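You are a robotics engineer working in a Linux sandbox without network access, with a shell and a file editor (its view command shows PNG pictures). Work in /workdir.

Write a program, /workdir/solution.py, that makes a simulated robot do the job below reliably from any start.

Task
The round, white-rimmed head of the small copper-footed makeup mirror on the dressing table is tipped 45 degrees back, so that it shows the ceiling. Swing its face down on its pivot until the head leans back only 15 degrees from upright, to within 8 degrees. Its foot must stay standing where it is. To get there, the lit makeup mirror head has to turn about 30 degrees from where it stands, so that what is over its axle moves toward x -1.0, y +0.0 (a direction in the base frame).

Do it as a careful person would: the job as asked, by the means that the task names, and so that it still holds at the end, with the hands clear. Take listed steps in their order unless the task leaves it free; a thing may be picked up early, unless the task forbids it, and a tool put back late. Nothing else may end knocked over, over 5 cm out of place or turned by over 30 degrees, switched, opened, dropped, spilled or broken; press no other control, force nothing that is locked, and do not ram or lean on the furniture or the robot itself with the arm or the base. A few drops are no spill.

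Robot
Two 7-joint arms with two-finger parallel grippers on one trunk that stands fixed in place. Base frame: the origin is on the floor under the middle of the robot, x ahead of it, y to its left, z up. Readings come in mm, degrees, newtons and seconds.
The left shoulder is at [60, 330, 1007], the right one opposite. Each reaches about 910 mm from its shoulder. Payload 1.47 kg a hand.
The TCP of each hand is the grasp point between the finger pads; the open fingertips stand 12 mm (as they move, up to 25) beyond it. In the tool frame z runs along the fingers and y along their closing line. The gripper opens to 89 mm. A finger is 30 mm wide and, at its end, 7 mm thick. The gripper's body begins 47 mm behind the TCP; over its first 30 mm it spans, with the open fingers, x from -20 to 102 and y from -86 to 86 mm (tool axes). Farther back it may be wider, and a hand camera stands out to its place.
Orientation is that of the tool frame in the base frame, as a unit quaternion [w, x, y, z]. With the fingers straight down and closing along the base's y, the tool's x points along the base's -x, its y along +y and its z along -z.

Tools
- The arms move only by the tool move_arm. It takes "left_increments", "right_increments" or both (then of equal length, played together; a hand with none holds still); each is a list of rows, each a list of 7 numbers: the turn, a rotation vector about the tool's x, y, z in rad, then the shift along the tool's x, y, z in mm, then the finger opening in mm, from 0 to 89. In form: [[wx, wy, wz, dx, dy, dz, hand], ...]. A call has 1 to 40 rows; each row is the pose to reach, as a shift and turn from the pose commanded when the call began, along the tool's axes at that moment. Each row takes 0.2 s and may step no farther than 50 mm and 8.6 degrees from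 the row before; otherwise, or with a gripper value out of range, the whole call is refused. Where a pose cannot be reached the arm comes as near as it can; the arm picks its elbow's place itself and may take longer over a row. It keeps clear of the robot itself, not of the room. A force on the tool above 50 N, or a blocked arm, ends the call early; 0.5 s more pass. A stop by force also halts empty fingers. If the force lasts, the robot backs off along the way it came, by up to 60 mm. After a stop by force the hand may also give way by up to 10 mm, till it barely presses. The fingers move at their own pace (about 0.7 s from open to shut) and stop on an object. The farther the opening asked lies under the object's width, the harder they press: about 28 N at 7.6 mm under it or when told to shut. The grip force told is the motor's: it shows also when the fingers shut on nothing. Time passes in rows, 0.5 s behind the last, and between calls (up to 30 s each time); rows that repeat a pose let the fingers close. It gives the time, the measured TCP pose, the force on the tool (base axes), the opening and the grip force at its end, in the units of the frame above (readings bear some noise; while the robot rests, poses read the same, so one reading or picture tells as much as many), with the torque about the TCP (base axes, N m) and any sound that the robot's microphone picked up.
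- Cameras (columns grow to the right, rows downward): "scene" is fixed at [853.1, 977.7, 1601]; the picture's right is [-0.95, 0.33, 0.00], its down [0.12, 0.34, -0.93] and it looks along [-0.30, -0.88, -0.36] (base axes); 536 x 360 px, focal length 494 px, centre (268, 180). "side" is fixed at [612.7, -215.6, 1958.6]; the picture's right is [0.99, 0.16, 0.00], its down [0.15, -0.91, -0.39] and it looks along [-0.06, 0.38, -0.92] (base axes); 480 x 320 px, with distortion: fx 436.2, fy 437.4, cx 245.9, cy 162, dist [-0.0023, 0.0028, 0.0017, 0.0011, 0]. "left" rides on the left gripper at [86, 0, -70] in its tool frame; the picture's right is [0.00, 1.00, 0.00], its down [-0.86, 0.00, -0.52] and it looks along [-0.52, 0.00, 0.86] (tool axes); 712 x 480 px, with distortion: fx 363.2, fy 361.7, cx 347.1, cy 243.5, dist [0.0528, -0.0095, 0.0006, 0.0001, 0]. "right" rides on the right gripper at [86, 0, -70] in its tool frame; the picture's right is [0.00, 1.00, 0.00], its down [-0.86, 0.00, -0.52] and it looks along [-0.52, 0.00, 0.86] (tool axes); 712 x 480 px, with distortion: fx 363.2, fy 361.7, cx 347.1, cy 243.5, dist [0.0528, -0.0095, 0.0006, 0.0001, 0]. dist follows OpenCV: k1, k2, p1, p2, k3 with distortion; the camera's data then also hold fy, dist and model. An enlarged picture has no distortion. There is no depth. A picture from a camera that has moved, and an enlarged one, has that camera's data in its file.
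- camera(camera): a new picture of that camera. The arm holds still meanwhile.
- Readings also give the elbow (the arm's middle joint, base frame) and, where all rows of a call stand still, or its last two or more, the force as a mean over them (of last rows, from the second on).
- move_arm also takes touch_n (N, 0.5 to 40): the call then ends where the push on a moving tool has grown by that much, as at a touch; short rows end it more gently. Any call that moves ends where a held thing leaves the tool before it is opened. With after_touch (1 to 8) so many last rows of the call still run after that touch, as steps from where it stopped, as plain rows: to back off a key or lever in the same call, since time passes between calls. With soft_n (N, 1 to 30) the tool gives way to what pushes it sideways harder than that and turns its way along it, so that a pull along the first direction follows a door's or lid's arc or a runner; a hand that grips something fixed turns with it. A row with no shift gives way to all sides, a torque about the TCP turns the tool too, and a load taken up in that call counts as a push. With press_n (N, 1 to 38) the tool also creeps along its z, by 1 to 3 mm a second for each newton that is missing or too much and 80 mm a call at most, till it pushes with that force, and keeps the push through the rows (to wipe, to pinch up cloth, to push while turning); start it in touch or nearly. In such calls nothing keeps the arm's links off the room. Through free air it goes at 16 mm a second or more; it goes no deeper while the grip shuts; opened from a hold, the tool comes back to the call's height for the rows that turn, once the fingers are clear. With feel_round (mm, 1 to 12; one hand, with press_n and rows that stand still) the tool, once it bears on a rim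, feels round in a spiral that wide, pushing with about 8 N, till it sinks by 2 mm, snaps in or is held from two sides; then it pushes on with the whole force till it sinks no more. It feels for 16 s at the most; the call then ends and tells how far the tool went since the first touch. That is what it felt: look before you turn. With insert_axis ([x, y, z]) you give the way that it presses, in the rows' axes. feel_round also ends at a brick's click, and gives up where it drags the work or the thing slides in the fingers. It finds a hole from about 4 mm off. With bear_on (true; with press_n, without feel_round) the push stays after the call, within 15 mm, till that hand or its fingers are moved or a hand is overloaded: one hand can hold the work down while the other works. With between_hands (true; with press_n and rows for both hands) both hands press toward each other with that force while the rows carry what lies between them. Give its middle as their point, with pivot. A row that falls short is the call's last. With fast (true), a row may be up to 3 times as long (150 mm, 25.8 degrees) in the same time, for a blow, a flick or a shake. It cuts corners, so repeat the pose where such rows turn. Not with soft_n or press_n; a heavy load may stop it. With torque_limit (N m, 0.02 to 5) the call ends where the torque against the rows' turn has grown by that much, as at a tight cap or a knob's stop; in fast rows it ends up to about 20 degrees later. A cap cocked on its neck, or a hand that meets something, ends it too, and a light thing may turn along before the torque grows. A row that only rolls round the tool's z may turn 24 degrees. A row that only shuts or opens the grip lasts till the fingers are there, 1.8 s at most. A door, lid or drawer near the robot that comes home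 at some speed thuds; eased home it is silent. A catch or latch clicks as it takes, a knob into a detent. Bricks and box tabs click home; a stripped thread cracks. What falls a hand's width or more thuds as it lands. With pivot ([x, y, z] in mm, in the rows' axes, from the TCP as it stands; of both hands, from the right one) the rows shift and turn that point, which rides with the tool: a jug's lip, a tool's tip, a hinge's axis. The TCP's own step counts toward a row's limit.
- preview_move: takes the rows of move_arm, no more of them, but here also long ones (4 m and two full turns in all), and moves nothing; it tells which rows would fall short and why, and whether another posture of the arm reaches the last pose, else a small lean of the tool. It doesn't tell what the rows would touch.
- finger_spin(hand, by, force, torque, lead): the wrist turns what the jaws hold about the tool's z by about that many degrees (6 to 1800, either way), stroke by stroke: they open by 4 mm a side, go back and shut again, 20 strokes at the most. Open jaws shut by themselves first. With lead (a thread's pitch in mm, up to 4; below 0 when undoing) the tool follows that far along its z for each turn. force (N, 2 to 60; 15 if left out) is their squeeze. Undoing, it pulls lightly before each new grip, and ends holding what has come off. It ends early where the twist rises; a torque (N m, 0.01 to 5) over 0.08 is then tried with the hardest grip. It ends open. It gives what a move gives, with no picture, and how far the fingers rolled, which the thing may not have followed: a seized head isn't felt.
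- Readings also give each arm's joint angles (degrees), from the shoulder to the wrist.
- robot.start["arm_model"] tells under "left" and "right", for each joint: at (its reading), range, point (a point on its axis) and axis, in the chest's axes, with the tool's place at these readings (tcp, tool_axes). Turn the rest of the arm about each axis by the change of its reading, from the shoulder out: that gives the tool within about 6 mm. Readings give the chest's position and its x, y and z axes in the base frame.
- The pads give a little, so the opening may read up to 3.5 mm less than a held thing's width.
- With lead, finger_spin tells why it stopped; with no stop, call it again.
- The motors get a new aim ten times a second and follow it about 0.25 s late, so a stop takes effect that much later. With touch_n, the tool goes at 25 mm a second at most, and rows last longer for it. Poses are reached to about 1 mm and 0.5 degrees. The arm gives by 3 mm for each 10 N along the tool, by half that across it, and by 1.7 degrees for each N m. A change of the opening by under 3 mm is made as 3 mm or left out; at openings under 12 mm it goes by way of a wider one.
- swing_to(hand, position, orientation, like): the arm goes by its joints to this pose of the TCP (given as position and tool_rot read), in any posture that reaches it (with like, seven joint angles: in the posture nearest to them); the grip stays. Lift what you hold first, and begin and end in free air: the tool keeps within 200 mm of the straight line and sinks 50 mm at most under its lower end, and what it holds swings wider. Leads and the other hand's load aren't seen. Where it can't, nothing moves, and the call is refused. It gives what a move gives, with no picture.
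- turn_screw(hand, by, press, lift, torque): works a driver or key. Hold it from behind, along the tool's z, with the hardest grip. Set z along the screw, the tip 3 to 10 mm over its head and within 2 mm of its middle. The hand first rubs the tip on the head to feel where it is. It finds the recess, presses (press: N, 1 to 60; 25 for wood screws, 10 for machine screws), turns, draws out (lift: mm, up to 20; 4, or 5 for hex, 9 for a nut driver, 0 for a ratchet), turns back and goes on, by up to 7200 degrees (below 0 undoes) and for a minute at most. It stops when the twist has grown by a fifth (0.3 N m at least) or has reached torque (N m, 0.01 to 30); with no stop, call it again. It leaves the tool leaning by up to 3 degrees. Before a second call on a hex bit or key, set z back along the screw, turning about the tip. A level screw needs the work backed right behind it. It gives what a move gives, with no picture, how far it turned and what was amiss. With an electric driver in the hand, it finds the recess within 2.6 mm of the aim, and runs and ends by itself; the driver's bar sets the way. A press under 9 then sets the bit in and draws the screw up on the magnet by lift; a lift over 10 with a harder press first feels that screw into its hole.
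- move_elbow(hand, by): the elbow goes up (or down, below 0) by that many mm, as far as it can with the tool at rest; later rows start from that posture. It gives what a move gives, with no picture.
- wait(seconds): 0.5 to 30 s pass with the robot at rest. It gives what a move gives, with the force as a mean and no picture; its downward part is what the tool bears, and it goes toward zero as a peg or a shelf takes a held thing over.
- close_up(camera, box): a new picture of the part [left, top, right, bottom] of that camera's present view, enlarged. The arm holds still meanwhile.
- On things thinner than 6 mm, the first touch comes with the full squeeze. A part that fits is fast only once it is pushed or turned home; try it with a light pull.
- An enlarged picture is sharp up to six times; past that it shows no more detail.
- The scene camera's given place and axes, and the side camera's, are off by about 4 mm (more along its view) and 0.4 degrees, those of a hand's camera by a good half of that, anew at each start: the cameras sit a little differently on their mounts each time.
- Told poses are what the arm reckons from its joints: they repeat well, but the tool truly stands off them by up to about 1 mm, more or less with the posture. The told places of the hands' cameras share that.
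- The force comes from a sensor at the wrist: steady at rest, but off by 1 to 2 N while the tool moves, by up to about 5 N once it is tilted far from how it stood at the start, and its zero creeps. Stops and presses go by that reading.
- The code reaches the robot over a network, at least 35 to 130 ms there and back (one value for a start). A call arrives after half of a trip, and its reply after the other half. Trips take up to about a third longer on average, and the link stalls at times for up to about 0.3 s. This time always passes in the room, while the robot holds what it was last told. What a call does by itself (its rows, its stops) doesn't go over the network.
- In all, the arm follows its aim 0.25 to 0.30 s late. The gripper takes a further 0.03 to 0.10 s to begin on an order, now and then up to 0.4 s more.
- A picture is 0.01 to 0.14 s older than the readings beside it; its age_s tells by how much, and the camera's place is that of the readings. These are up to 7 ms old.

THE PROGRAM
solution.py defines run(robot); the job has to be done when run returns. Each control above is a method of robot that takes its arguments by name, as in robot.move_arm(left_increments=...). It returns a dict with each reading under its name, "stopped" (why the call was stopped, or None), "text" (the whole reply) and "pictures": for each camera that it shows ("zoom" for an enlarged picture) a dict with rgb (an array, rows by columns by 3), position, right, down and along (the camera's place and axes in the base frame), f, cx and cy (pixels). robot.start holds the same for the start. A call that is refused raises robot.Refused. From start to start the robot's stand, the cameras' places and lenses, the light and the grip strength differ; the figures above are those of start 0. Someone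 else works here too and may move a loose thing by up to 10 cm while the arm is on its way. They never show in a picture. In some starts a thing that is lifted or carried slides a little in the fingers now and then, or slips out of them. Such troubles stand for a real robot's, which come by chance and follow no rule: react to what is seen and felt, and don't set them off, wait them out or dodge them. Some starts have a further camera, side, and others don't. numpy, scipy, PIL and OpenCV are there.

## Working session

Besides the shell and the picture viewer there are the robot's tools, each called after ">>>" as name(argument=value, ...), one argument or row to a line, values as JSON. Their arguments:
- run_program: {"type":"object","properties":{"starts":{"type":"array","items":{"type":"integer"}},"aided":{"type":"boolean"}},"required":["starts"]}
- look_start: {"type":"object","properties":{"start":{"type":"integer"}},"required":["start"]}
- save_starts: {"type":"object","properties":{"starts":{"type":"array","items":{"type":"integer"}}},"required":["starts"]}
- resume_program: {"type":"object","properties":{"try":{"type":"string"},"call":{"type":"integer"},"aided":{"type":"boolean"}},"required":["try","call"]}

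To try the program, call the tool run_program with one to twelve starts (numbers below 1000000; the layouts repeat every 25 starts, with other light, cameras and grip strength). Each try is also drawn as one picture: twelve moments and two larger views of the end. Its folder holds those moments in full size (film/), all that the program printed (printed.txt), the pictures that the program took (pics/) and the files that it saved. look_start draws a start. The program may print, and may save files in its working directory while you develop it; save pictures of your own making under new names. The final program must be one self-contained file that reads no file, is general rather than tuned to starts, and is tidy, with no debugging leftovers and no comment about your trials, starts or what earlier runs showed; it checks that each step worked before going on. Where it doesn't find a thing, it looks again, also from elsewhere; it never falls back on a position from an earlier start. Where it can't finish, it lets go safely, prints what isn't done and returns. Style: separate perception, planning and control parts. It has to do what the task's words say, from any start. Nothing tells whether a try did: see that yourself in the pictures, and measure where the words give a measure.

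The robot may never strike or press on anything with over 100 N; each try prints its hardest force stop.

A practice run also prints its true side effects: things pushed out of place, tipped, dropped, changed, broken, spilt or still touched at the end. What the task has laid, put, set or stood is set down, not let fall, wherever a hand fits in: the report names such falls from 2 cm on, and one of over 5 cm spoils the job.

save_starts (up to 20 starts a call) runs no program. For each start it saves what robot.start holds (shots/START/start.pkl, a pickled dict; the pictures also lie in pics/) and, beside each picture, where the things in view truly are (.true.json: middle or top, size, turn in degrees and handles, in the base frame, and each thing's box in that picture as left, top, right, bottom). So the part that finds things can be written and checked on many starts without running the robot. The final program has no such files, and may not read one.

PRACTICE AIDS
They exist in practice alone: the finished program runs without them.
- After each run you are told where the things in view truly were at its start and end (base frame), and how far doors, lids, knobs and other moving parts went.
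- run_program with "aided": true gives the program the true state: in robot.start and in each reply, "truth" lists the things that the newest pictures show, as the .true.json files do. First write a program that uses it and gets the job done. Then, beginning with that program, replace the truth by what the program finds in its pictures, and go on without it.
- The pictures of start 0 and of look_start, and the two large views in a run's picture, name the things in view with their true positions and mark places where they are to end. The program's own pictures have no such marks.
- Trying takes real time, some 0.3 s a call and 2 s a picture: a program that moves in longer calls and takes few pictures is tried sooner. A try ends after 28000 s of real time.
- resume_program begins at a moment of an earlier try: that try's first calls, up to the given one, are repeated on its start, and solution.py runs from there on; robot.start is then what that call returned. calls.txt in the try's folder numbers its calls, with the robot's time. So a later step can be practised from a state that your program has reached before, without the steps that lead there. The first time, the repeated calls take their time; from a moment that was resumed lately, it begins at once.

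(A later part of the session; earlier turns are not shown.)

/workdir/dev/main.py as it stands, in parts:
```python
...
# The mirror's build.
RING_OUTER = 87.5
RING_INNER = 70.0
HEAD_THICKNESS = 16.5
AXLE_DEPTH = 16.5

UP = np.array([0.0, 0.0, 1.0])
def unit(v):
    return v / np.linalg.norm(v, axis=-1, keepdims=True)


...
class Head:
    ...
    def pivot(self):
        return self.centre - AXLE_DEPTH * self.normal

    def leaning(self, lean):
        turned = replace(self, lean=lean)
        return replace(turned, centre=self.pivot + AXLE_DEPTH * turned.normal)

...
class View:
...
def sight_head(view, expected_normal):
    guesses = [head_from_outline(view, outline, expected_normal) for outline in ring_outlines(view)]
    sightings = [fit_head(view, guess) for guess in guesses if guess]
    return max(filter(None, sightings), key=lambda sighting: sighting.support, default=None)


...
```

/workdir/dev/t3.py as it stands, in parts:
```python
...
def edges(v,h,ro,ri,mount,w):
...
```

>>> run_program(
  starts=[0,1,2,3,4,5,6,7,8,9,10,11],
  aided=true,
)

```text
start 0: the program ran to its end; ended at 6 s after 4 calls; force stops 0; side effects: none; picture: runs/006_start0/film.png
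truly, at the start (base frame, mm): lit makeup mirror head middle [760.0, 110.0, 1114.0], turned to 45.0 degrees (shut -5.0, open 45.0)
truly, at the end (base frame, mm): lit makeup mirror head middle [760.0, 110.0, 1114.0], turned to 45.0 degrees (shut -5.0, open 45.0); ring dish middle [720.0, 290.0, 869.0], turned -90.0 degrees; hot roller middle [770.0, -150.0, 893.0], turned -90.0 degrees; gold ring middle [740.0, 370.0, 863.0], turned -90.0 degrees; white swatch tile middle [760.0, -80.0, 864.0], turned -94.0 degrees; hot roller middle [790.0, -210.0, 893.0], turned -90.0 degrees; lit makeup mirror dimmer middle [730.0, 110.0, 896.0], turned to 0.0 degrees (shut 0.0, open 180.0)
truly, parts that move: lit makeup mirror head turns from -5 (shut) to 45 (open) degrees: 45 at the start, 45 to 45 on the way, 45 at the end; lit makeup mirror dimmer turns from 0 (shut) to 180 (open) degrees: 0 at the start, 0 to 0 on the way, 0 at the end
left 2.5 None [41.4, -37.9, -45.4, 131.0, 79.5, 38.9, -109.0] [-28.1, 458.1, 1260.9] [-0.3 -0.  -0.2]
right 5.9 None [8.7, -23.0, 9.7, 128.5, 122.9, 32.8, -122.6] [-8.2, -331.0, 1296.9] [ 0.  -0.2 -0.2]

start 1: the program ran to its end; ended at 6 s after 4 calls; force stops 0; side effects: none; picture: runs/006_start1/film.png
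truly, at the start (base frame, mm): lit makeup mirror head middle [760.0, 10.0, 1114.0], turned to 45.0 degrees (shut -5.0, open 45.0)
truly, at the end (base frame, mm): lit makeup mirror head middle [760.0, 10.0, 1114.0], turned to 45.0 degrees (shut -5.0, open 45.0); ring dish middle [720.0, 190.0, 869.0], turned -90.0 degrees; hot roller middle [770.0, -250.0, 893.0], turned -90.0 degrees; gold ring middle [740.0, 270.0, 863.0], turned -90.0 degrees; white swatch tile middle [760.0, -180.0, 864.0], turned -94.0 degrees; hot roller middle [790.0, -310.0, 893.0], turned -90.0 degrees; lit makeup mirror dimmer middle [730.0, 10.0, 896.0], turned to 0.0 degrees (shut 0.0, open 180.0)
truly, parts that move: lit makeup mirror head turns from -5 (shut) to 45 (open) degrees: 45 at the start, 45 to 45 on the way, 45 at the end; lit makeup mirror dimmer turns from 0 (shut) to 180 (open) degrees: 0 at the start, 0 to 0 on the way, 0 at the end
left 2.7 None [49.1, -36.3, -36.2, 132.3, 97.0, 25.5, -119.8] [-8.1, 454.8, 1268.0] [-0.1  0.3  0. ]
right 5.7 None [50.3, -34.9, -34.3, 131.6, 101.2, 23.5, -121.9] [-2.0, -450.8, 1272.0] [-0.1  0.3  0.2]

start 2: the program ran to its end; ended at 6 s after 4 calls; force stops 0; side effects: none; picture: runs/006_start2/film.png
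truly, at the start (base frame, mm): lit makeup mirror head middle [760.0, 60.0, 1114.0], turned to 45.0 degrees (shut -5.0, open 45.0)
truly, at the end (base frame, mm): lit makeup mirror head middle [760.0, 60.0, 1114.0], turned to 45.0 degrees (shut -5.0, open 45.0); ring dish middle [720.0, 240.0, 869.0], turned -90.0 degrees; hot roller middle [770.0, -200.0, 893.0], turned -90.0 degrees; gold ring middle [740.0, 320.0, 863.0], turned -90.0 degrees; white swatch tile middle [760.0, -130.0, 864.0], turned -94.0 degrees; hot roller middle [790.0, -260.0, 893.0], turned -90.0 degrees; lit makeup mirror dimmer middle [730.0, 60.0, 896.0], turned to 0.0 degrees (shut 0.0, open 180.0)
truly, parts that move: lit makeup mirror head turns from -5 (shut) to 45 (open) degrees: 45 at the start, 45 to 45 on the way, 45 at the end; lit makeup mirror dimmer turns from 0 (shut) to 180 (open) degrees: 0 at the start, 0 to 0 on the way, 0 at the end
left 2.6 None [38.1, -34.8, -36.3, 132.5, 89.5, 35.9, -113.4] [-25.0, 436.0, 1272.2] [ 0.   0.3 -0.1]
right 5.7 None [47.7, -29.2, -26.9, 129.4, 112.7, 22.7, -127.7] [9.1, -422.0, 1286.1] [ 0.  -0.4  0. ]

start 3: the program ran to its end; ended at 6 s after 4 calls; force stops 0; side effects: none; picture: runs/006_start3/film.png
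truly, at the start (base frame, mm): lit makeup mirror head middle [760.0, 110.0, 1114.0], turned to 45.0 degrees (shut -5.0, open 45.0)
truly, at the end (base frame, mm): lit makeup mirror head middle [760.0, 110.0, 1114.0], turned to 45.0 degrees (shut -5.0, open 45.0); ring dish middle [720.0, 290.0, 869.0], turned -90.0 degrees; hot roller middle [770.0, -150.0, 893.0], turned -90.0 degrees; gold ring middle [740.0, 370.0, 863.0], turned -90.0 degrees; white swatch tile middle [760.0, -80.0, 864.0], turned -94.0 degrees; hot roller middle [790.0, -210.0, 893.0], turned -90.0 degrees; lit makeup mirror dimmer middle [730.0, 110.0, 896.0], turned to 0.0 degrees (shut 0.0, open 180.0)
truly, parts that move: lit makeup mirror head turns from -5 (shut) to 45 (open) degrees: 45 at the start, 45 to 45 on the way, 45 at the end; lit makeup mirror dimmer turns from 0 (shut) to 180 (open) degrees: 0 at the start, 0 to 0 on the way, 0 at the end
left 2.5 None [41.3, -38.0, -45.1, 131.0, 79.7, 38.4, -109.4] [-29.0, 458.1, 1260.9] [0.  0.4 0. ]
right 5.9 None [8.3, -23.0, 10.0, 128.6, 122.5, 33.0, -122.2] [-7.9, -331.0, 1297.0] [ 0.1 -0.3 -0.7]

start 4: the program ran to its end; ended at 6 s after 4 calls; force stops 0; side effects: none; picture: runs/006_start4/film.png
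truly, at the start (base frame, mm): lit makeup mirror head middle [760.0, 10.0, 1114.0], turned to 45.0 degrees (shut -5.0, open 45.0)
truly, at the end (base frame, mm): lit makeup mirror head middle [760.0, 10.0, 1114.0], turned to 45.0 degrees (shut -5.0, open 45.0); ring dish middle [720.0, 190.0, 869.0], turned -90.0 degrees; hot roller middle [770.0, -250.0, 893.0], turned -90.0 degrees; gold ring middle [740.0, 270.0, 863.0], turned -90.0 degrees; white swatch tile middle [760.0, -180.0, 864.0], turned -94.0 degrees; hot roller middle [790.0, -310.0, 893.0], turned -90.0 degrees; lit makeup mirror dimmer middle [730.0, 10.0, 896.0], turned to 0.0 degrees (shut 0.0, open 180.0)
truly, parts that move: lit makeup mirror head turns from -5 (shut) to 45 (open) degrees: 45 at the start, 45 to 45 on the way, 45 at the end; lit makeup mirror dimmer turns from 0 (shut) to 180 (open) degrees: 0 at the start, 0 to 0 on the way, 0 at the end
left 2.7 None [49.2, -36.3, -35.9, 132.3, 96.5, 24.8, -118.8] [-7.9, 455.1, 1268.0] [-0.1 -0.4 -0.3]
right 5.7 None [49.4, -34.5, -33.9, 131.7, 101.1, 24.2, -121.9] [-2.0, -447.9, 1272.9] [ 0.  -0.3 -0.7]

start 5: the program ran to its end; ended at 6 s after 4 calls; force stops 0; side effects: none; picture: runs/006_start5/film.png
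truly, at the start (base frame, mm): lit makeup mirror head middle [760.0, 60.0, 1114.0], turned to 45.0 degrees (shut -5.0, open 45.0)
truly, at the end (base frame, mm): lit makeup mirror head middle [760.0, 60.0, 1114.0], turned to 45.0 degrees (shut -5.0, open 45.0); ring dish middle [720.0, 240.0, 869.0], turned -90.0 degrees; hot roller middle [770.0, -200.0, 893.0], turned -90.0 degrees; gold ring middle [740.0, 320.0, 863.0], turned -90.0 degrees; white swatch tile middle [760.0, -130.0, 864.0], turned -94.0 degrees; hot roller middle [790.0, -260.0, 893.0], turned -90.0 degrees; lit makeup mirror dimmer middle [730.0, 60.0, 896.0], turned to 0.0 degrees (shut 0.0, open 180.0)
truly, parts that move: lit makeup mirror head turns from -5 (shut) to 45 (open) degrees: 45 at the start, 45 to 45 on the way, 45 at the end; lit makeup mirror dimmer turns from 0 (shut) to 180 (open) degrees: 0 at the start, 0 to 0 on the way, 0 at the end
left 2.7 None [38.3, -34.9, -36.5, 132.6, 89.7, 36.0, -113.3] [-25.2, 437.0, 1271.1] [-0.3  0.5  0.1]
right 5.8 None [29.4, -26.4, -13.5, 130.6, 113.5, 30.5, -122.6] [-6.9, -381.9, 1292.1] [-0.2  0.   0. ]

start 6: the program ran to its end; ended at 6 s after 4 calls; force stops 0; side effects: none; picture: runs/006_start6/film.png
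truly, at the start (base frame, mm): lit makeup mirror head middle [760.0, 110.0, 1114.0], turned to 45.0 degrees (shut -5.0, open 45.0)
truly, at the end (base frame, mm): lit makeup mirror head middle [760.0, 110.0, 1114.0], turned to 45.0 degrees (shut -5.0, open 45.0); ring dish middle [720.0, 290.0, 869.0], turned -90.0 degrees; hot roller middle [770.0, -150.0, 893.0], turned -90.0 degrees; gold ring middle [740.0, 370.0, 863.0], turned -90.0 degrees; white swatch tile middle [760.0, -80.0, 864.0], turned -94.0 degrees; hot roller middle [790.0, -210.0, 893.0], turned -90.0 degrees; lit makeup mirror dimmer middle [730.0, 110.0, 896.0], turned to 0.0 degrees (shut 0.0, open 180.0)
truly, parts that move: lit makeup mirror head turns from -5 (shut) to 45 (open) degrees: 45 at the start, 45 to 45 on the way, 45 at the end; lit makeup mirror dimmer turns from 0 (shut) to 180 (open) degrees: 0 at the start, 0 to 0 on the way, 0 at the end
left 2.5 None [41.3, -38.1, -45.0, 131.1, 79.4, 38.2, -109.1] [-29.0, 458.0, 1259.9] [-0.5  0.5 -0.3]
right 5.6 None [8.4, -23.0, 9.8, 128.4, 121.8, 33.0, -121.5] [-6.9, -331.0, 1296.9] [ 0.6 -0.5  0.2]

start 7: the program ran to its end; ended at 6 s after 4 calls; force stops 0; side effects: none; picture: runs/006_start7/film.png
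truly, at the start (base frame, mm): lit makeup mirror head middle [760.0, 10.0, 1114.0], turned to 45.0 degrees (shut -5.0, open 45.0)
truly, at the end (base frame, mm): lit makeup mirror head middle [760.0, 10.0, 1114.0], turned to 45.0 degrees (shut -5.0, open 45.0); ring dish middle [720.0, 190.0, 869.0], turned -90.0 degrees; hot roller middle [770.0, -250.0, 893.0], turned -90.0 degrees; gold ring middle [740.0, 270.0, 863.0], turned -90.0 degrees; white swatch tile middle [760.0, -180.0, 864.0], turned -94.0 degrees; hot roller middle [790.0, -310.0, 893.0], turned -90.0 degrees; lit makeup mirror dimmer middle [730.0, 10.0, 896.0], turned to 0.0 degrees (shut 0.0, open 180.0)
truly, parts that move: lit makeup mirror head turns from -5 (shut) to 45 (open) degrees: 45 at the start, 45 to 45 on the way, 45 at the end; lit makeup mirror dimmer turns from 0 (shut) to 180 (open) degrees: 0 at the start, 0 to 0 on the way, 0 at the end
left 2.7 None [49.0, -36.2, -35.9, 132.3, 96.8, 25.1, -119.4] [-7.9, 454.9, 1269.2] [ 0.1 -0.  -0.3]
right 5.5 None [50.2, -34.8, -34.3, 131.6, 101.6, 23.8, -122.3] [-2.0, -450.0, 1272.0] [ 0.2 -0.5  0. ]

start 8: the program ran to its end; ended at 7 s after 4 calls; force stops 0; side effects: none; picture: runs/006_start8/film.png
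truly, at the start (base frame, mm): lit makeup mirror head middle [760.0, 60.0, 1114.0], turned to 45.0 degrees (shut -5.0, open 45.0)
truly, at the end (base frame, mm): lit makeup mirror head middle [760.0, 60.0, 1114.0], turned to 45.0 degrees (shut -5.0, open 45.0); ring dish middle [720.0, 240.0, 869.0], turned -90.0 degrees; hot roller middle [770.0, -200.0, 893.0], turned -90.0 degrees; gold ring middle [740.0, 320.0, 863.0], turned -90.0 degrees; white swatch tile middle [760.0, -130.0, 864.0], turned -94.0 degrees; hot roller middle [790.0, -260.0, 893.0], turned -90.0 degrees; lit makeup mirror dimmer middle [730.0, 60.0, 896.0], turned to 0.0 degrees (shut 0.0, open 180.0)
truly, parts that move: lit makeup mirror head turns from -5 (shut) to 45 (open) degrees: 45 at the start, 45 to 45 on the way, 45 at the end; lit makeup mirror dimmer turns from 0 (shut) to 180 (open) degrees: 0 at the start, 0 to 0 on the way, 0 at the end
left 2.9 None [38.9, -35.1, -37.0, 132.5, 89.3, 35.8, -113.6] [-23.9, 438.8, 1271.1] [ 0.   0.5 -0.4]
right 6.3 None [29.7, -26.4, -13.6, 130.6, 113.4, 30.0, -122.6] [-7.2, -383.0, 1292.0] [ 0.2 -0.1 -0.1]

start 9: the program ran to its end; ended at 6 s after 4 calls; force stops 0; side effects: none; picture: runs/006_start9/film.png
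truly, at the start (base frame, mm): lit makeup mirror head middle [760.0, 110.0, 1114.0], turned to 45.0 degrees (shut -5.0, open 45.0)
truly, at the end (base frame, mm): lit makeup mirror head middle [760.0, 110.0, 1114.0], turned to 45.0 degrees (shut -5.0, open 45.0); ring dish middle [720.0, 290.0, 869.0], turned -90.0 degrees; hot roller middle [770.0, -150.0, 893.0], turned -90.0 degrees; gold ring middle [740.0, 370.0, 863.0], turned -90.0 degrees; white swatch tile middle [760.0, -80.0, 864.0], turned -94.0 degrees; hot roller middle [790.0, -210.0, 893.0], turned -90.0 degrees; lit makeup mirror dimmer middle [730.0, 110.0, 896.0], turned to 0.0 degrees (shut 0.0, open 180.0)
truly, parts that move: lit makeup mirror head turns from -5 (shut) to 45 (open) degrees: 45 at the start, 45 to 45 on the way, 45 at the end; lit makeup mirror dimmer turns from 0 (shut) to 180 (open) degrees: 0 at the start, 0 to 0 on the way, 0 at the end
left 2.4 None [41.8, -38.0, -45.6, 131.0, 79.5, 38.5, -109.3] [-28.0, 459.0, 1260.0] [ 0.3  0.5 -0.8]
right 5.6 None [8.4, -23.0, 9.8, 128.5, 122.1, 33.1, -121.8] [-6.9, -330.8, 1297.0] [ 0.2 -0.6 -0.6]

start 10: the program ran to its end; ended at 6 s after 4 calls; force stops 0; side effects: none; picture: runs/006_start10/film.png
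truly, at the start (base frame, mm): lit makeup mirror head middle [760.0, 10.0, 1114.0], turned to 45.0 degrees (shut -5.0, open 45.0)
truly, at the end (base frame, mm): lit makeup mirror head middle [760.0, 10.0, 1114.0], turned to 45.0 degrees (shut -5.0, open 45.0); ring dish middle [720.0, 190.0, 869.0], turned -90.0 degrees; hot roller middle [770.0, -250.0, 893.0], turned -90.0 degrees; gold ring middle [740.0, 270.0, 863.0], turned -90.0 degrees; white swatch tile middle [760.0, -180.0, 864.0], turned -94.0 degrees; hot roller middle [790.0, -310.0, 893.0], turned -90.0 degrees; lit makeup mirror dimmer middle [730.0, 10.0, 896.0], turned to 0.0 degrees (shut 0.0, open 180.0)
truly, parts that move: lit makeup mirror head turns from -5 (shut) to 45 (open) degrees: 45 at the start, 45 to 45 on the way, 45 at the end; lit makeup mirror dimmer turns from 0 (shut) to 180 (open) degrees: 0 at the start, 0 to 0 on the way, 0 at the end
left 2.8 None [49.1, -36.3, -36.0, 132.3, 96.9, 25.3, -119.3] [-8.1, 455.0, 1267.9] [-0.5 -0.4 -0.1]
right 5.6 None [50.1, -34.8, -34.3, 131.7, 100.9, 23.7, -121.8] [-1.9, -450.0, 1272.0] [-0.1 -0.3 -0.6]

start 11: the program ran to its end; ended at 6 s after 4 calls; force stops 0; side effects: none; picture: runs/006_start11/film.png
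truly, at the start (base frame, mm): lit makeup mirror head middle [760.0, 60.0, 1114.0], turned to 45.0 degrees (shut -5.0, open 45.0)
truly, at the end (base frame, mm): lit makeup mirror head middle [760.0, 60.0, 1114.0], turned to 45.0 degrees (shut -5.0, open 45.0); ring dish middle [720.0, 240.0, 869.0], turned -90.0 degrees; hot roller middle [770.0, -200.0, 893.0], turned -90.0 degrees; gold ring middle [740.0, 320.0, 863.0], turned -90.0 degrees; white swatch tile middle [760.0, -130.0, 864.0], turned -94.0 degrees; hot roller middle [790.0, -260.0, 893.0], turned -90.0 degrees; lit makeup mirror dimmer middle [730.0, 60.0, 896.0], turned to 0.0 degrees (shut 0.0, open 180.0)
truly, parts that move: lit makeup mirror head turns from -5 (shut) to 45 (open) degrees: 45 at the start, 45 to 45 on the way, 45 at the end; lit makeup mirror dimmer turns from 0 (shut) to 180 (open) degrees: 0 at the start, 0 to 0 on the way, 0 at the end
left 2.6 None [38.8, -35.1, -36.8, 132.6, 89.5, 35.5, -113.3] [-24.9, 439.1, 1271.0] [-0.2  0.5 -0.2]
right 5.7 None [45.3, -28.6, -25.2, 129.6, 112.3, 24.0, -126.5] [6.2, -416.1, 1287.1] [ 0.   0.3 -0.2]
```

```bash
cd /workdir/dev; cat > t5.py <<'EOF'
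import pickle, glob
import main
from main import *
np.set_printoptions(precision=2,suppress=True,linewidth=150)
n0=Head(np.zeros(3),0,45).normal
data=[]
for f in sorted(glob.glob('../runs/006_*/views.pkl')):
    p=pickle.load(open(f,'rb')); piv=p.pop('pivot')
    for cam,pic in p.items():
        g=sight_head(View(cam,pic),n0)
        if g is None: print('miss',f,cam); continue
        data.append((f,cam,piv,g))
pickle.dump(data,open('calib.pkl','wb'))
# ring centre error = offset + k * (centre - camera) 
for cams in (('left','right'),('scene','side'),('left','right','scene','side')):
    A=[];b=[]
    for f,cam,piv,g in data:
        if cam not in cams: continue
        w=1 if cam in('left','right') else .4
        d=g.head.centre-g.edges.view.position
        A.append(w*np.c_[np.eye(3),d]); b.append(w*(g.head.centre-piv))
    A=np.vstack(A);b=np.concatenate(b); x,*_=np.linalg.lstsq(A,b,rcond=None)
    cov=np.linalg.inv(A.T@A)*np.var(A@x-b)
    h=Head(np.zeros(3),0,45)
    print(cams,x[:3],'n',x[:3]@h.normal,'u',x[:3]@h.up,'k%',x[3]*100,'sd',np.sqrt(np.diag(cov))*[1,1,1,100],'res sd',np.std(A@x-b))
for cam in ('left','right','scene','side'):
    E=np.array([np.r_[g.head.centre-piv,g.head.heading,g.head.lean,g.support] for f,c,piv,g in data if c==cam])
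    print(cam,E.mean(0),E.std(0),E[:,5].min())
EOF
python3 t5.py
```

```text
('left', 'right') [-7.71 -0.01 14.98] n 16.048301780108265 u 5.1414177289445435 k% 0.31855552661613584 sd [0.57 0.4  0.52 0.16] res sd 1.98330737884424
('scene', 'side') [-8.02 -0.76 14.19] n 15.702156027024103 u 4.363291044667544 k% 0.448159153541583 sd [0.76 0.79 1.17 0.14] res sd 1.4752837246363584
('left', 'right', 'scene', 'side') [-8.03 -0.11 15.09] n 16.352098856364893 u 4.993028984640345 k% 0.44333020910803944 sd [0.4  0.33 0.42 0.09] res sd 1.763140035312227
left [-7.28 -0.79 13.64 -0.08 44.6   0.98] [1.75 1.8  1.94 0.24 0.14 0.  ] 0.9722222222222222
right [-6.5   0.77 15.    0.09 44.52  1.  ] [2.23 2.04 1.81 0.26 0.15 0.  ] 0.9944444444444445
scene [-7.55 -2.95 12.2   0.23 45.    0.99] [4.44 5.02 4.05 0.31 0.26 0.01] 0.9666666666666667
side [-7.9  -0.11 10.5   0.11 45.03  0.99] [3.29 2.43 3.09 0.25 0.14 0.02] 0.9277777777777778
```

```bash
cd /workdir/dev; python3 - <<'EOF'
s=open('main.py').read()
s=s.replace('''RING_OUTER = 87.5
RING_INNER = 70.0
HEAD_THICKNESS = 16.5
AXLE_DEPTH = 16.5
''','''RING_OUTER = 87.1
RING_INNER = 69.7
HEAD_THICKNESS = 16.6
AXLE_DEPTH = 16.4
AXLE_DROP = 5.0
''')
s=s.replace("return self.centre - AXLE_DEPTH * self.normal","return self.centre - AXLE_DEPTH * self.normal - AXLE_DROP * self.up")
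s=s.replace("return replace(turned, centre=self.pivot + AXLE_DEPTH * turned.normal)","return replace(turned, centre=turned.centre + self.pivot - turned.pivot)")
open('main.py','w').write(s)
EOF
cat > exp_tail.py <<'EOF'


SIDE = {"left": 1.0, "right": -1.0}
CAMERA_PLACE = np.array([86.0, 0.0, -70.0])
CAMERA_AXES = np.array([[0.0, 1.0, 0.0], [-0.856, 0.0, -0.517], [-0.517, 0.0, 0.856]])

@dataclass(frozen=True)
class Pose:
    position: np.ndarray
    rotation: Rotation
    def backed(self, by):
        return Pose(self.position - self.rotation.apply([0, 0, by]), self.rotation)
    def turned(self, pivot, axis, angle):
        turn = Rotation.from_rotvec(np.radians(angle) * axis)
        return Pose(pivot + turn.apply(self.position - pivot), turn * self.rotation)

def camera_pose(place, target):
    along = unit(target - place); right = unit(np.cross(along, UP))
    rotation = Rotation.from_matrix(np.c_[right, np.cross(along, right), along] @ CAMERA_AXES)
    return Pose(place - rotation.apply(CAMERA_PLACE), rotation)
def lookout_pose(head, hand, distance=420):
    level = unit(SIDE[hand] * head.axle - np.cross(head.axle, UP))
    return camera_pose(head.centre + distance * unit(level + 0.58 * UP), head.centre)
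def rim_pose(head, hand, rise):
    z = -SIDE[hand] * np.cos(np.radians(rise)) * head.axle + np.sin(np.radians(rise)) * head.up
    y = SIDE[hand] * head.normal
    return Pose(head.centre - HEAD_THICKNESS / 2 * head.normal - 88 * z, Rotation.from_matrix(np.c_[np.cross(y, z), y, z]))
def rows_through(start, poses, gap, step=25, turn=6):
    rows, last = [], start
    for pose in poses:
        shift = pose.position - last.position; swing = (last.rotation.inv() * pose.rotation).as_rotvec()
        n = max(1, int(np.ceil(max(np.linalg.norm(shift) / step, np.degrees(np.linalg.norm(swing)) / turn))))
        for t in np.arange(1, n + 1) / n:
            rot = start.rotation.inv() * last.rotation * Rotation.from_rotvec(t * swing)
            rows.append([*rot.as_rotvec().tolist(), *start.rotation.inv().apply(last.position + t * shift - start.position).tolist(), float(gap)])
        last = pose
    return rows
def tool(r, hand):
    return Pose(np.array(r[hand + "_position"], float), Rotation.from_quat(r[hand + "_tool_rot"], scalar_first=True))

def run(robot):
    np.set_printoptions(precision=2, suppress=True, linewidth=200)
    r = robot.start
    piv = np.array([t for t in r["truth"] if "mirror head" in t["name"]][0]["pivot"], float)
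    head = Head(np.zeros(3), 0., 45.); head = replace(head, centre=piv - head.pivot)
    ERR = {110: 0.0, 10: 3.0, 60: -3.0}[int(piv[1])]
    for hand in SIDE:
        p = lookout_pose(head, hand)
        r = robot.swing_to(hand=hand, position=p.position.tolist(), orientation=p.rotation.as_quat(scalar_first=True).tolist(), like=r[hand + "_joint angles"])
    ref = [None]
    def log(name, pic=True):
        R = tool(r, "left").rotation
        line = f"{name}: {r['stopped']} F{R.inv().apply(r['left_force'])} M{R.inv().apply(r['left_moment'])} gap {r['left_finger_gap']} gf {r['left_gripper_force']} p{r['left_position']}"
        if pic:
            c = robot.camera(camera="right"); g = sight_head(View("right", c["pictures"]["right"]), head.normal)
            if ref[0] is None: ref[0] = g.head
            line += f"\n      seen dpiv {g.head.pivot - ref[0].pivot} dh {g.head.heading-ref[0].heading:.2f} dl {g.head.lean-ref[0].lean:.2f} s {g.support:.2f} " if g else " unseen"
            line += str([(t["centre"], t.get("now"), t.get("turn")) for t in c["truth"] if t["name"] in ("lit makeup mirror head", "lit makeup mirror")])
        print(line)
    def go(poses, gap, rest=2, **kw):
        nonlocal r
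        rows = rows_through(tool(r, "left"), poses, gap, kw.pop("step", 25), kw.pop("turn", 6))
        r = robot.move_arm(left_increments=rows + rows[-1:] * rest, **kw)
    head = replace(head, centre=head.centre + ERR * head.normal)
    g = rim_pose(head, "left", 12)
    go([g.backed(80)], 60); log("standoff")
    go([g], 60, touch_n=5, step=5); log("in")
    r = robot.wait(seconds=0.5); log("rest", False)
    go([tool(r, "left")], 30, rest=1); log("near", False)
    go([tool(r, "left")], 10, rest=4); log("shut")
    r = robot.wait(seconds=0.5); log("rest", False)
    robot.camera(camera="left")
    g = tool(r, "left")
    for k in range(1, 4):
        go([g.turned(head.pivot, head.axle, -10 * k + d) for d in (8, 6, 4, 2, 0)], 10, rest=3, torque_limit=1.5); log(f"turn{k}")
    g = tool(r, "left")
    go([g], 60, rest=4); log("open")
    go([g.backed(80)], 60); log("out")
    go([lookout_pose(head, "left")], 89); log("home")
EOF
cat main.py exp_tail.py > ../solution.py
```

```text
(no output)
```

>>> run_program(
  starts=[0,1,2],
  aided=true,
)

```text
start 0: the program ran to its end; ended at 39 s after 24 calls; force stops 0; side effects: none; picture: runs/007_start0/film.png
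truly, at the start (base frame, mm): lit makeup mirror head middle [760.0, 110.0, 1114.0], turned to 45.0 degrees (shut -5.0, open 45.0)
truly, at the end (base frame, mm): lit makeup mirror head middle [756.0, 110.0, 1112.0], turned to 15.3 degrees (shut -5.0, open 45.0); ring dish middle [720.0, 290.0, 869.0], turned -90.0 degrees; hot roller middle [770.0, -150.0, 893.0], turned -90.0 degrees; gold ring middle [740.0, 370.0, 863.0], turned -90.0 degrees; white swatch tile middle [760.0, -80.0, 864.0], turned -94.0 degrees; hot roller middle [790.0, -210.0, 893.0], turned -90.0 degrees; lit makeup mirror dimmer middle [730.0, 110.0, 896.0], turned to 0.0 degrees (shut 0.0, open 180.0)
truly, parts that move: lit makeup mirror head turns from -5 (shut) to 45 (open) degrees: 45 at the start, 15.3 to 45 on the way, 15.3 at the end; lit makeup mirror dimmer turns from 0 (shut) to 180 (open) degrees: 0 at the start, 0 to 0 on the way, 0 at the end; ultrasonic bath start key slides from 0 (shut) to 3 (open) mm: -0 at the start, -0 to -0 on the way, -0 at the end; ultrasonic bath lid turns from 0 (shut) to 105 (open) degrees: -0 at the start, -0 to -0 on the way, -0 at the end; blusher compact lid turns from 0 (shut) to 125 (open) degrees: -0 at the start, -0 to -0 on the way, -0 at the end
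standoff: None F[ 0.26  0.85 -1.89] M[ 0.14 -0.05 -0.08] gap 60.0 gf 0.1 p[734.6, 274.0, 1089.5]
      seen dpiv [0. 0. 0.] dh 0.00 dl 0.00 s 1.00 [([760.0, 110.0, 1114.0], 45.0, None), ([750.0, 110.0, 980.0], None, None)]
in: None F[ 0.06  0.71 -1.62] M[ 0.1  -0.01 -0.08] gap 60.0 gf 0.0 p[747.2, 196.4, 1101.8]
      seen dpiv [ 0.    0.02 -0.1 ] dh 0.08 dl 0.05 s 0.93 [([760.0, 110.0, 1114.0], 45.0, None), ([750.0, 110.0, 980.0], None, None)]
rest: None F[-0.01  0.64 -1.64] M[ 0.09 -0.   -0.08] gap 60.0 gf 0.2 p[747.2, 196.4, 1101.8]
near: None F[-0.01  0.78 -1.64] M[ 0.11  0.01 -0.08] gap 30.0 gf 0.0 p[747.2, 196.4, 1101.8]
shut: None F[ 1.38  0.21 -3.39] M[ 0.1   0.05 -0.05] gap 16.1 gf 17.5 p[747.3, 196.6, 1101.6]
      seen dpiv [-0.02  0.15 -0.08] dh 0.18 dl 0.01 s 0.93 [([760.0, 110.0, 1114.0], 45.0, None), ([750.0, 110.0, 980.0], None, None)]
rest: None F[ 1.68  0.06 -3.42] M[ 0.13  0.04 -0.04] gap 16.1 gf 17.8 p[747.2, 196.6, 1101.6]
turn1: None F[ 1.97  0.38 -3.97] M[ 0.11 -0.07 -0.2 ] gap 16.1 gf 17.3 p[747.9, 196.7, 1099.1]
      seen dpiv [ 0.49  0.98 -0.44] dh 0.68 dl -9.34 s 0.89 [([758.0, 111.0, 1114.0], 35.0, None), ([750.0, 111.0, 980.0], None, None)]
turn2: None F[ 2.99  0.35 -3.65] M[ 0.26 -0.1  -0.12] gap 16.1 gf 17.2 p[749.1, 196.8, 1096.5]
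      seen dpiv [ 0.7   1.27 -0.64] dh 0.32 dl -19.09 s 0.91 [([757.0, 111.0, 1113.0], 25.4, None), ([750.0, 110.0, 980.0], None, None)]
turn3: None F[ 2.33 -0.23 -4.1 ] M[ 0.15 -0.27 -0.18] gap 16.1 gf 18.0 p[751.0, 196.4, 1094.8]
      seen dpiv [ 1.37  1.75 -1.2 ] dh 0.24 dl -29.33 s 0.87 [([756.0, 110.0, 1112.0], 15.3, None), ([750.0, 110.0, 980.0], None, None)]
open: None F[ 0.53  1.09 -1.42] M[ 0.16 -0.08 -0.09] gap 60.4 gf 0.0 p[751.6, 195.7, 1095.2]
      seen dpiv [ 1.28  1.74 -1.22] dh 0.19 dl -29.35 s 0.91 [([756.0, 110.0, 1112.0], 15.3, None), ([750.0, 110.0, 980.0], None, None)]
out: None F[ 0.55  0.79 -1.62] M[ 0.11 -0.08 -0.08] gap 60.4 gf 0.0 p[746.1, 274.6, 1078.0]
      seen dpiv [ 1.41  1.85 -1.29] dh 0.35 dl -29.42 s 0.96 [([756.0, 110.0, 1112.0], 15.3, None), ([750.0, 110.0, 980.0], None, None)]
home: None F[ 0.13 -0.14 -1.41] M[-0.03 -0.08 -0.05] gap 88.8 gf 0.1 p[547.6, 316.3, 1245.4]
      seen dpiv [ 1.39  1.75 -1.17] dh 0.26 dl -29.48 s 1.00 [([756.0, 110.0, 1112.0], 15.3, None)]

start 1: the program ran to its end; ended at 42 s after 24 calls; force stops 0; side effects: none; picture: runs/007_start1/film.png
truly, at the start (base frame, mm): lit makeup mirror head middle [760.0, 10.0, 1114.0], turned to 45.0 degrees (shut -5.0, open 45.0)
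truly, at the end (base frame, mm): lit makeup mirror head middle [754.0, 13.0, 1112.0], turned to 14.7 degrees (shut -5.0, open 45.0); hot roller middle [770.0, -250.0, 893.0], turned -90.0 degrees; ring dish middle [720.0, 190.0, 869.0], turned -90.0 degrees; gold ring middle [740.0, 270.0, 863.0], turned -90.0 degrees; white swatch tile middle [760.0, -180.0, 864.0], turned -94.0 degrees; hot roller middle [790.0, -310.0, 893.0], turned -90.0 degrees; lit makeup mirror dimmer middle [729.0, 12.0, 896.0], turned to 0.0 degrees (shut 0.0, open 180.0)
truly, parts that move: lit makeup mirror head turns from -5 (shut) to 45 (open) degrees: 45 at the start, 14.7 to 45 on the way, 14.7 at the end; lit makeup mirror dimmer turns from 0 (shut) to 180 (open) degrees: 0 at the start, 0 to 0 on the way, 0 at the end; ultrasonic bath start key slides from 0 (shut) to 3 (open) mm: -0 at the start, -0 to -0 on the way, -0 at the end; ultrasonic bath lid turns from 0 (shut) to 105 (open) degrees: -0 at the start, -0 to -0 on the way, -0 at the end; blusher compact lid turns from 0 (shut) to 125 (open) degrees: -0 at the start, -0 to -0 on the way, -0 at the end
standoff: None F[-0.16 -3.18 -2.28] M[-0.51 -0.03  0.02] gap 60.0 gf 0.1 p[733.6, 175.2, 1091.9]
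      seen dpiv [0. 0. 0.] dh 0.00 dl 0.00 s 1.00 [([760.0, 10.0, 1114.0], 45.0, None), ([750.0, 10.0, 980.0], None, None)]
in: None F[-0.19 -3.04 -2.19] M[-0.48 -0.01  0.03] gap 60.0 gf 0.0 p[744.4, 96.2, 1103.2]
      seen dpiv [-0.02  0.06 -0.01] dh 0.00 dl -0.01 s 0.94 [([760.0, 10.0, 1114.0], 45.0, None), ([750.0, 10.0, 980.0], None, None)]
rest: None F[-0.26 -3.11 -2.2 ] M[-0.49 -0.01  0.03] gap 60.0 gf 0.0 p[744.4, 96.3, 1103.2]
near: None F[-0.23 -2.97 -2.3 ] M[-0.48 -0.01  0.03] gap 30.0 gf 0.1 p[744.4, 96.3, 1103.2]
shut: None F[-1.83 -5.17 -1.26] M[-0.33 -0.07  0.12] gap 16.1 gf 17.7 p[744.4, 95.2, 1102.5]
      seen dpiv [-1.44 -0.62  0.45] dh 1.46 dl 0.05 s 0.92 [([759.0, 10.0, 1115.0], 45.0, None), ([749.0, 10.0, 980.0], None, None)]
rest: None F[-2.11 -5.1  -1.71] M[-0.24 -0.25  0.05] gap 16.1 gf 17.6 p[744.9, 95.7, 1102.9]
turn1: None F[-6.32 -6.57 -4.08] M[-0.22 -0.4  -0.1 ] gap 16.1 gf 17.3 p[745.6, 96.4, 1100.6]
      seen dpiv [-0.98  0.86  0.21] dh 1.50 dl -8.82 s 0.89 [([757.0, 11.0, 1114.0], 35.6, None), ([749.0, 12.0, 981.0], None, None)]
turn2: None F[-5.45 -4.21 -4.95] M[-0.38 -0.35 -0.06] gap 16.1 gf 17.6 p[747.2, 95.7, 1098.2]
      seen dpiv [ 0.44  0.55 -0.02] dh 1.50 dl -19.35 s 0.91 [([756.0, 10.0, 1114.0], 25.0, None), ([749.0, 11.0, 981.0], None, None)]
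turn3: None F[-7.05 -3.67 -3.63] M[-0.43 -0.05 -0.11] gap 16.1 gf 17.0 p[748.7, 95.8, 1096.1]
      seen dpiv [-0.15  0.86 -0.04] dh 1.04 dl -29.78 s 0.78 [([754.0, 10.0, 1113.0], 14.8, None), ([749.0, 11.0, 981.0], None, None)]
open: None F[-1.39 -2.65 -2.11] M[-0.45  0.18  0.01] gap 60.0 gf 0.1 p[748.5, 96.0, 1095.6]
      seen dpiv [-0.17  3.7  -0.6 ] dh 0.82 dl -29.86 s 0.86 [([754.0, 13.0, 1112.0], 14.7, None), ([749.0, 13.0, 980.0], None, None)]
out: None F[-1.74 -2.76 -2.36] M[-0.47  0.22  0.02] gap 60.0 gf 0.1 p[744.8, 173.4, 1082.1]
      seen dpiv [-0.12  3.8  -0.82] dh 0.94 dl -29.97 s 0.91 [([754.0, 13.0, 1112.0], 14.7, None), ([749.0, 13.0, 980.0], None, None)]
home: None F[-3.48 -1.84 -1.05] M[-0.33  0.54 -0.  ] gap 88.8 gf 0.1 p[545.0, 216.8, 1247.0]
      seen dpiv [ 0.02  3.89 -0.92] dh 0.92 dl -30.09 s 0.99 [([754.0, 13.0, 1112.0], 14.7, None)]

start 2: the program ran to its end; ended at 38 s after 24 calls; force stops 0; side effects: none; picture: runs/007_start2/film.png
truly, at the start (base frame, mm): lit makeup mirror head middle [760.0, 60.0, 1114.0], turned to 45.0 degrees (shut -5.0, open 45.0)
truly, at the end (base frame, mm): lit makeup mirror head middle [756.0, 61.0, 1112.0], turned to 14.5 degrees (shut -5.0, open 45.0); ring dish middle [720.0, 240.0, 869.0], turned -90.0 degrees; hot roller middle [770.0, -200.0, 893.0], turned -90.0 degrees; gold ring middle [740.0, 320.0, 863.0], turned -90.0 degrees; white swatch tile middle [760.0, -130.0, 864.0], turned -94.0 degrees; lit makeup mirror dimmer middle [731.0, 62.0, 896.0], turned to 0.0 degrees (shut 0.0, open 180.0); hot roller middle [790.0, -260.0, 893.0], turned -90.0 degrees
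truly, parts that move: lit makeup mirror head turns from -5 (shut) to 45 (open) degrees: 45 at the start, 14.5 to 45 on the way, 14.5 at the end; lit makeup mirror dimmer turns from 0 (shut) to 180 (open) degrees: 0 at the start, 0 to 0 on the way, 0 at the end; ultrasonic bath start key slides from 0 (shut) to 3 (open) mm: -0 at the start, -0 to -0 on the way, -0 at the end; ultrasonic bath lid turns from 0 (shut) to 105 (open) degrees: -0 at the start, -0 to -0 on the way, -0 at the end; blusher compact lid turns from 0 (shut) to 125 (open) degrees: -0 at the start, -0 to -0 on the way, -0 at the end
standoff: None F[ 0.83  1.27 -0.54] M[ 0.19 -0.13 -0.02] gap 60.1 gf 0.1 p[736.7, 225.4, 1086.6]
      seen dpiv [0. 0. 0.] dh 0.00 dl 0.00 s 1.00 [([760.0, 60.0, 1114.0], 45.0, None), ([750.0, 60.0, 980.0], None, None)]
in: None F[ 0.82  1.27 -0.44] M[ 0.2  -0.12 -0.01] gap 60.1 gf 0.0 p[748.9, 145.8, 1099.2]
      seen dpiv [ 0.09  0.16 -0.19] dh 0.09 dl -0.02 s 0.93 [([760.0, 60.0, 1114.0], 45.0, None), ([750.0, 60.0, 980.0], None, None)]
rest: None F[ 0.73  1.34 -0.36] M[ 0.2  -0.11 -0.02] gap 60.1 gf 0.0 p[748.9, 146.0, 1099.1]
near: None F[ 0.64  1.34 -0.58] M[ 0.2  -0.11 -0.01] gap 29.9 gf 0.0 p[748.9, 146.0, 1099.1]
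shut: None F[ 0.99  4.95 -2.33] M[ 0.12 -0.16 -0.05] gap 16.1 gf 16.8 p[748.7, 146.8, 1101.2]
      seen dpiv [ 0.89  0.99 -0.16] dh -1.06 dl -0.76 s 0.92 [([761.0, 61.0, 1114.0], 44.3, None), ([751.0, 61.0, 980.0], None, None)]
rest: None F[ 0.94  5.02 -2.44] M[ 0.12 -0.15 -0.01] gap 16.1 gf 17.1 p[748.7, 146.9, 1101.1]
turn1: None F[ 4.95  1.69 -0.75] M[-0.03 -0.04 -0.07] gap 16.1 gf 17.1 p[749.8, 146.7, 1098.6]
      seen dpiv [ 1.32  1.45 -0.32] dh -1.02 dl -9.73 s 0.93 [([759.0, 61.0, 1114.0], 34.8, None), ([751.0, 61.0, 980.0], None, None)]
turn2: None F[ 5.22  1.04 -0.38] M[-0.1   0.19 -0.1 ] gap 16.1 gf 17.1 p[750.5, 146.8, 1096.4]
      seen dpiv [ 1.91  2.36 -0.95] dh -0.65 dl -20.54 s 0.91 [([757.0, 61.0, 1113.0], 24.0, None), ([751.0, 61.0, 980.0], None, None)]
turn3: None F[ 7.65 -0.85 -0.07] M[-0.1   0.17 -0.07] gap 16.1 gf 16.9 p[751.7, 146.9, 1094.2]
      seen dpiv [ 1.22  2.29 -0.47] dh -0.72 dl -30.13 s 0.86 [([756.0, 61.0, 1112.0], 14.5, None), ([751.0, 61.0, 980.0], None, None)]
open: None F[ 1.43  0.26 -0.1 ] M[ 0.03 -0.22 -0.  ] gap 60.1 gf 0.0 p[751.7, 146.8, 1093.9]
      seen dpiv [ 1.45  2.46 -0.66] dh -0.71 dl -30.20 s 0.92 [([756.0, 61.0, 1112.0], 14.5, None), ([751.0, 61.0, 980.0], None, None)]
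out: None F[ 1.45  0.57 -0.11] M[ 0.07 -0.23  0.  ] gap 60.5 gf 0.0 p[747.4, 225.3, 1076.3]
      seen dpiv [ 1.89  2.96 -1.23] dh -0.49 dl -30.30 s 0.86 [([756.0, 61.0, 1112.0], 14.5, None), ([751.0, 61.0, 980.0], None, None)]
home: None F[ 1.62  0.06 -1.46] M[-0.   -0.25 -0.01] gap 88.9 gf 0.0 p[549.1, 265.2, 1243.6]
      seen dpiv [ 1.82  2.8  -1.08] dh -0.59 dl -30.30 s 1.00 [([756.0, 61.0, 1112.0], 14.5, None)]
```

View /workdir/runs/007_start1/film.png

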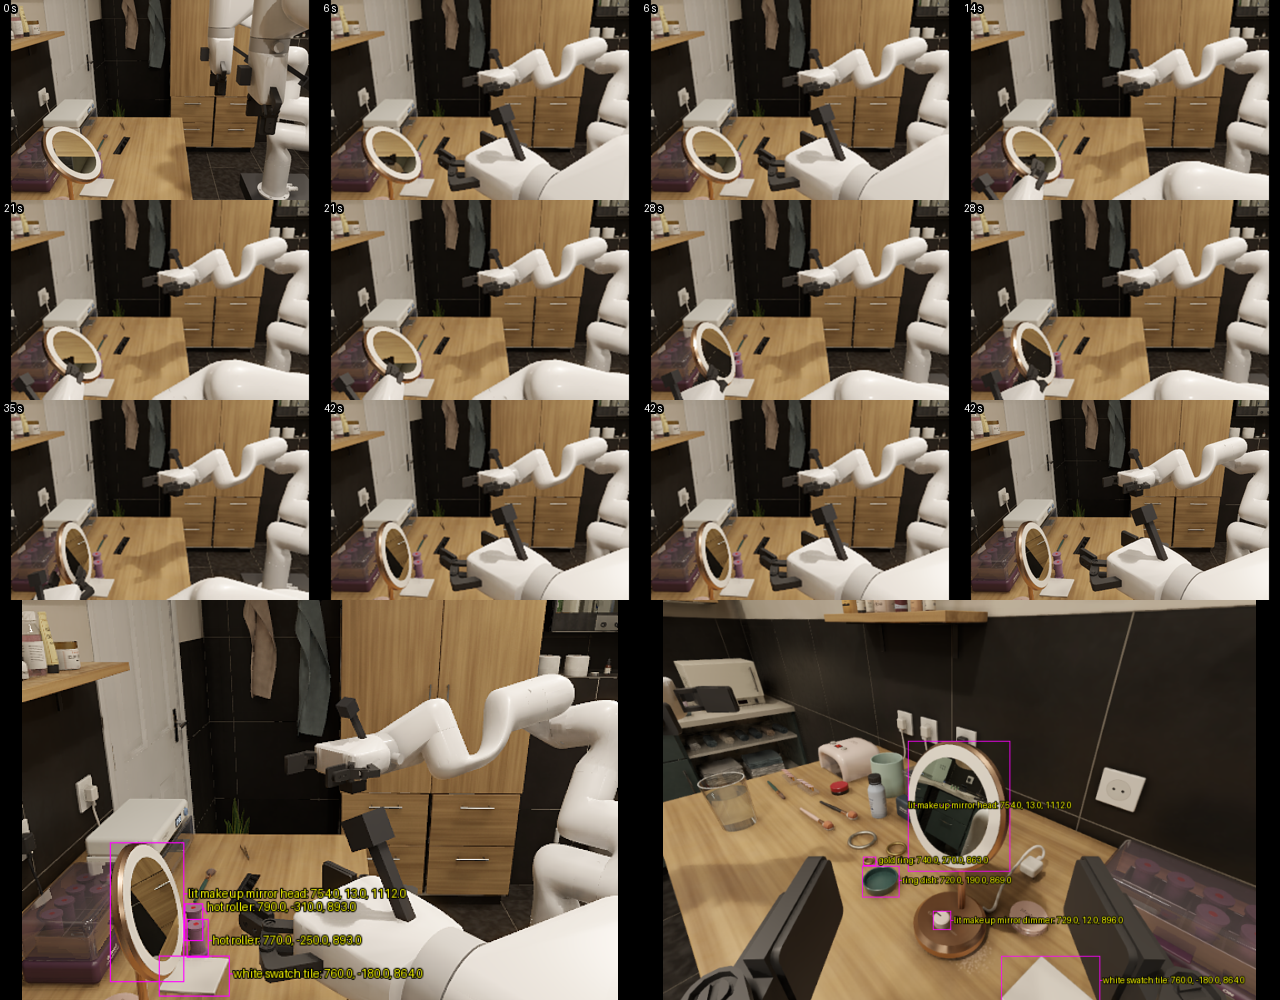

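```bash
cd /workdir; ls runs/007_start0/pics/ | grep png | tr '\n' ' '; f=$(ls runs/007_start0/pics/*right.png | sed -n '4p;7p'); python3 - $f <<'EOF'
import sys,glob
from PIL import Image
ims=[Image.open(f).crop((200,110,520,400)).resize((640,580),Image.LANCZOS) for f in sys.argv[1:]]
o=Image.new('RGB',(1280,580))
for k,i in enumerate(ims): o.paste(i,(640*k,0))
o.save('pics/m.png')
EOF
```

```text
000_left.png 000_right.png 000_scene.png 000_side.png 005_right.png 008_right.png 013_right.png 015_left.png 017_right.png 020_right.png 022_right.png 025_right.png 027_right.png 030_right.png 
```

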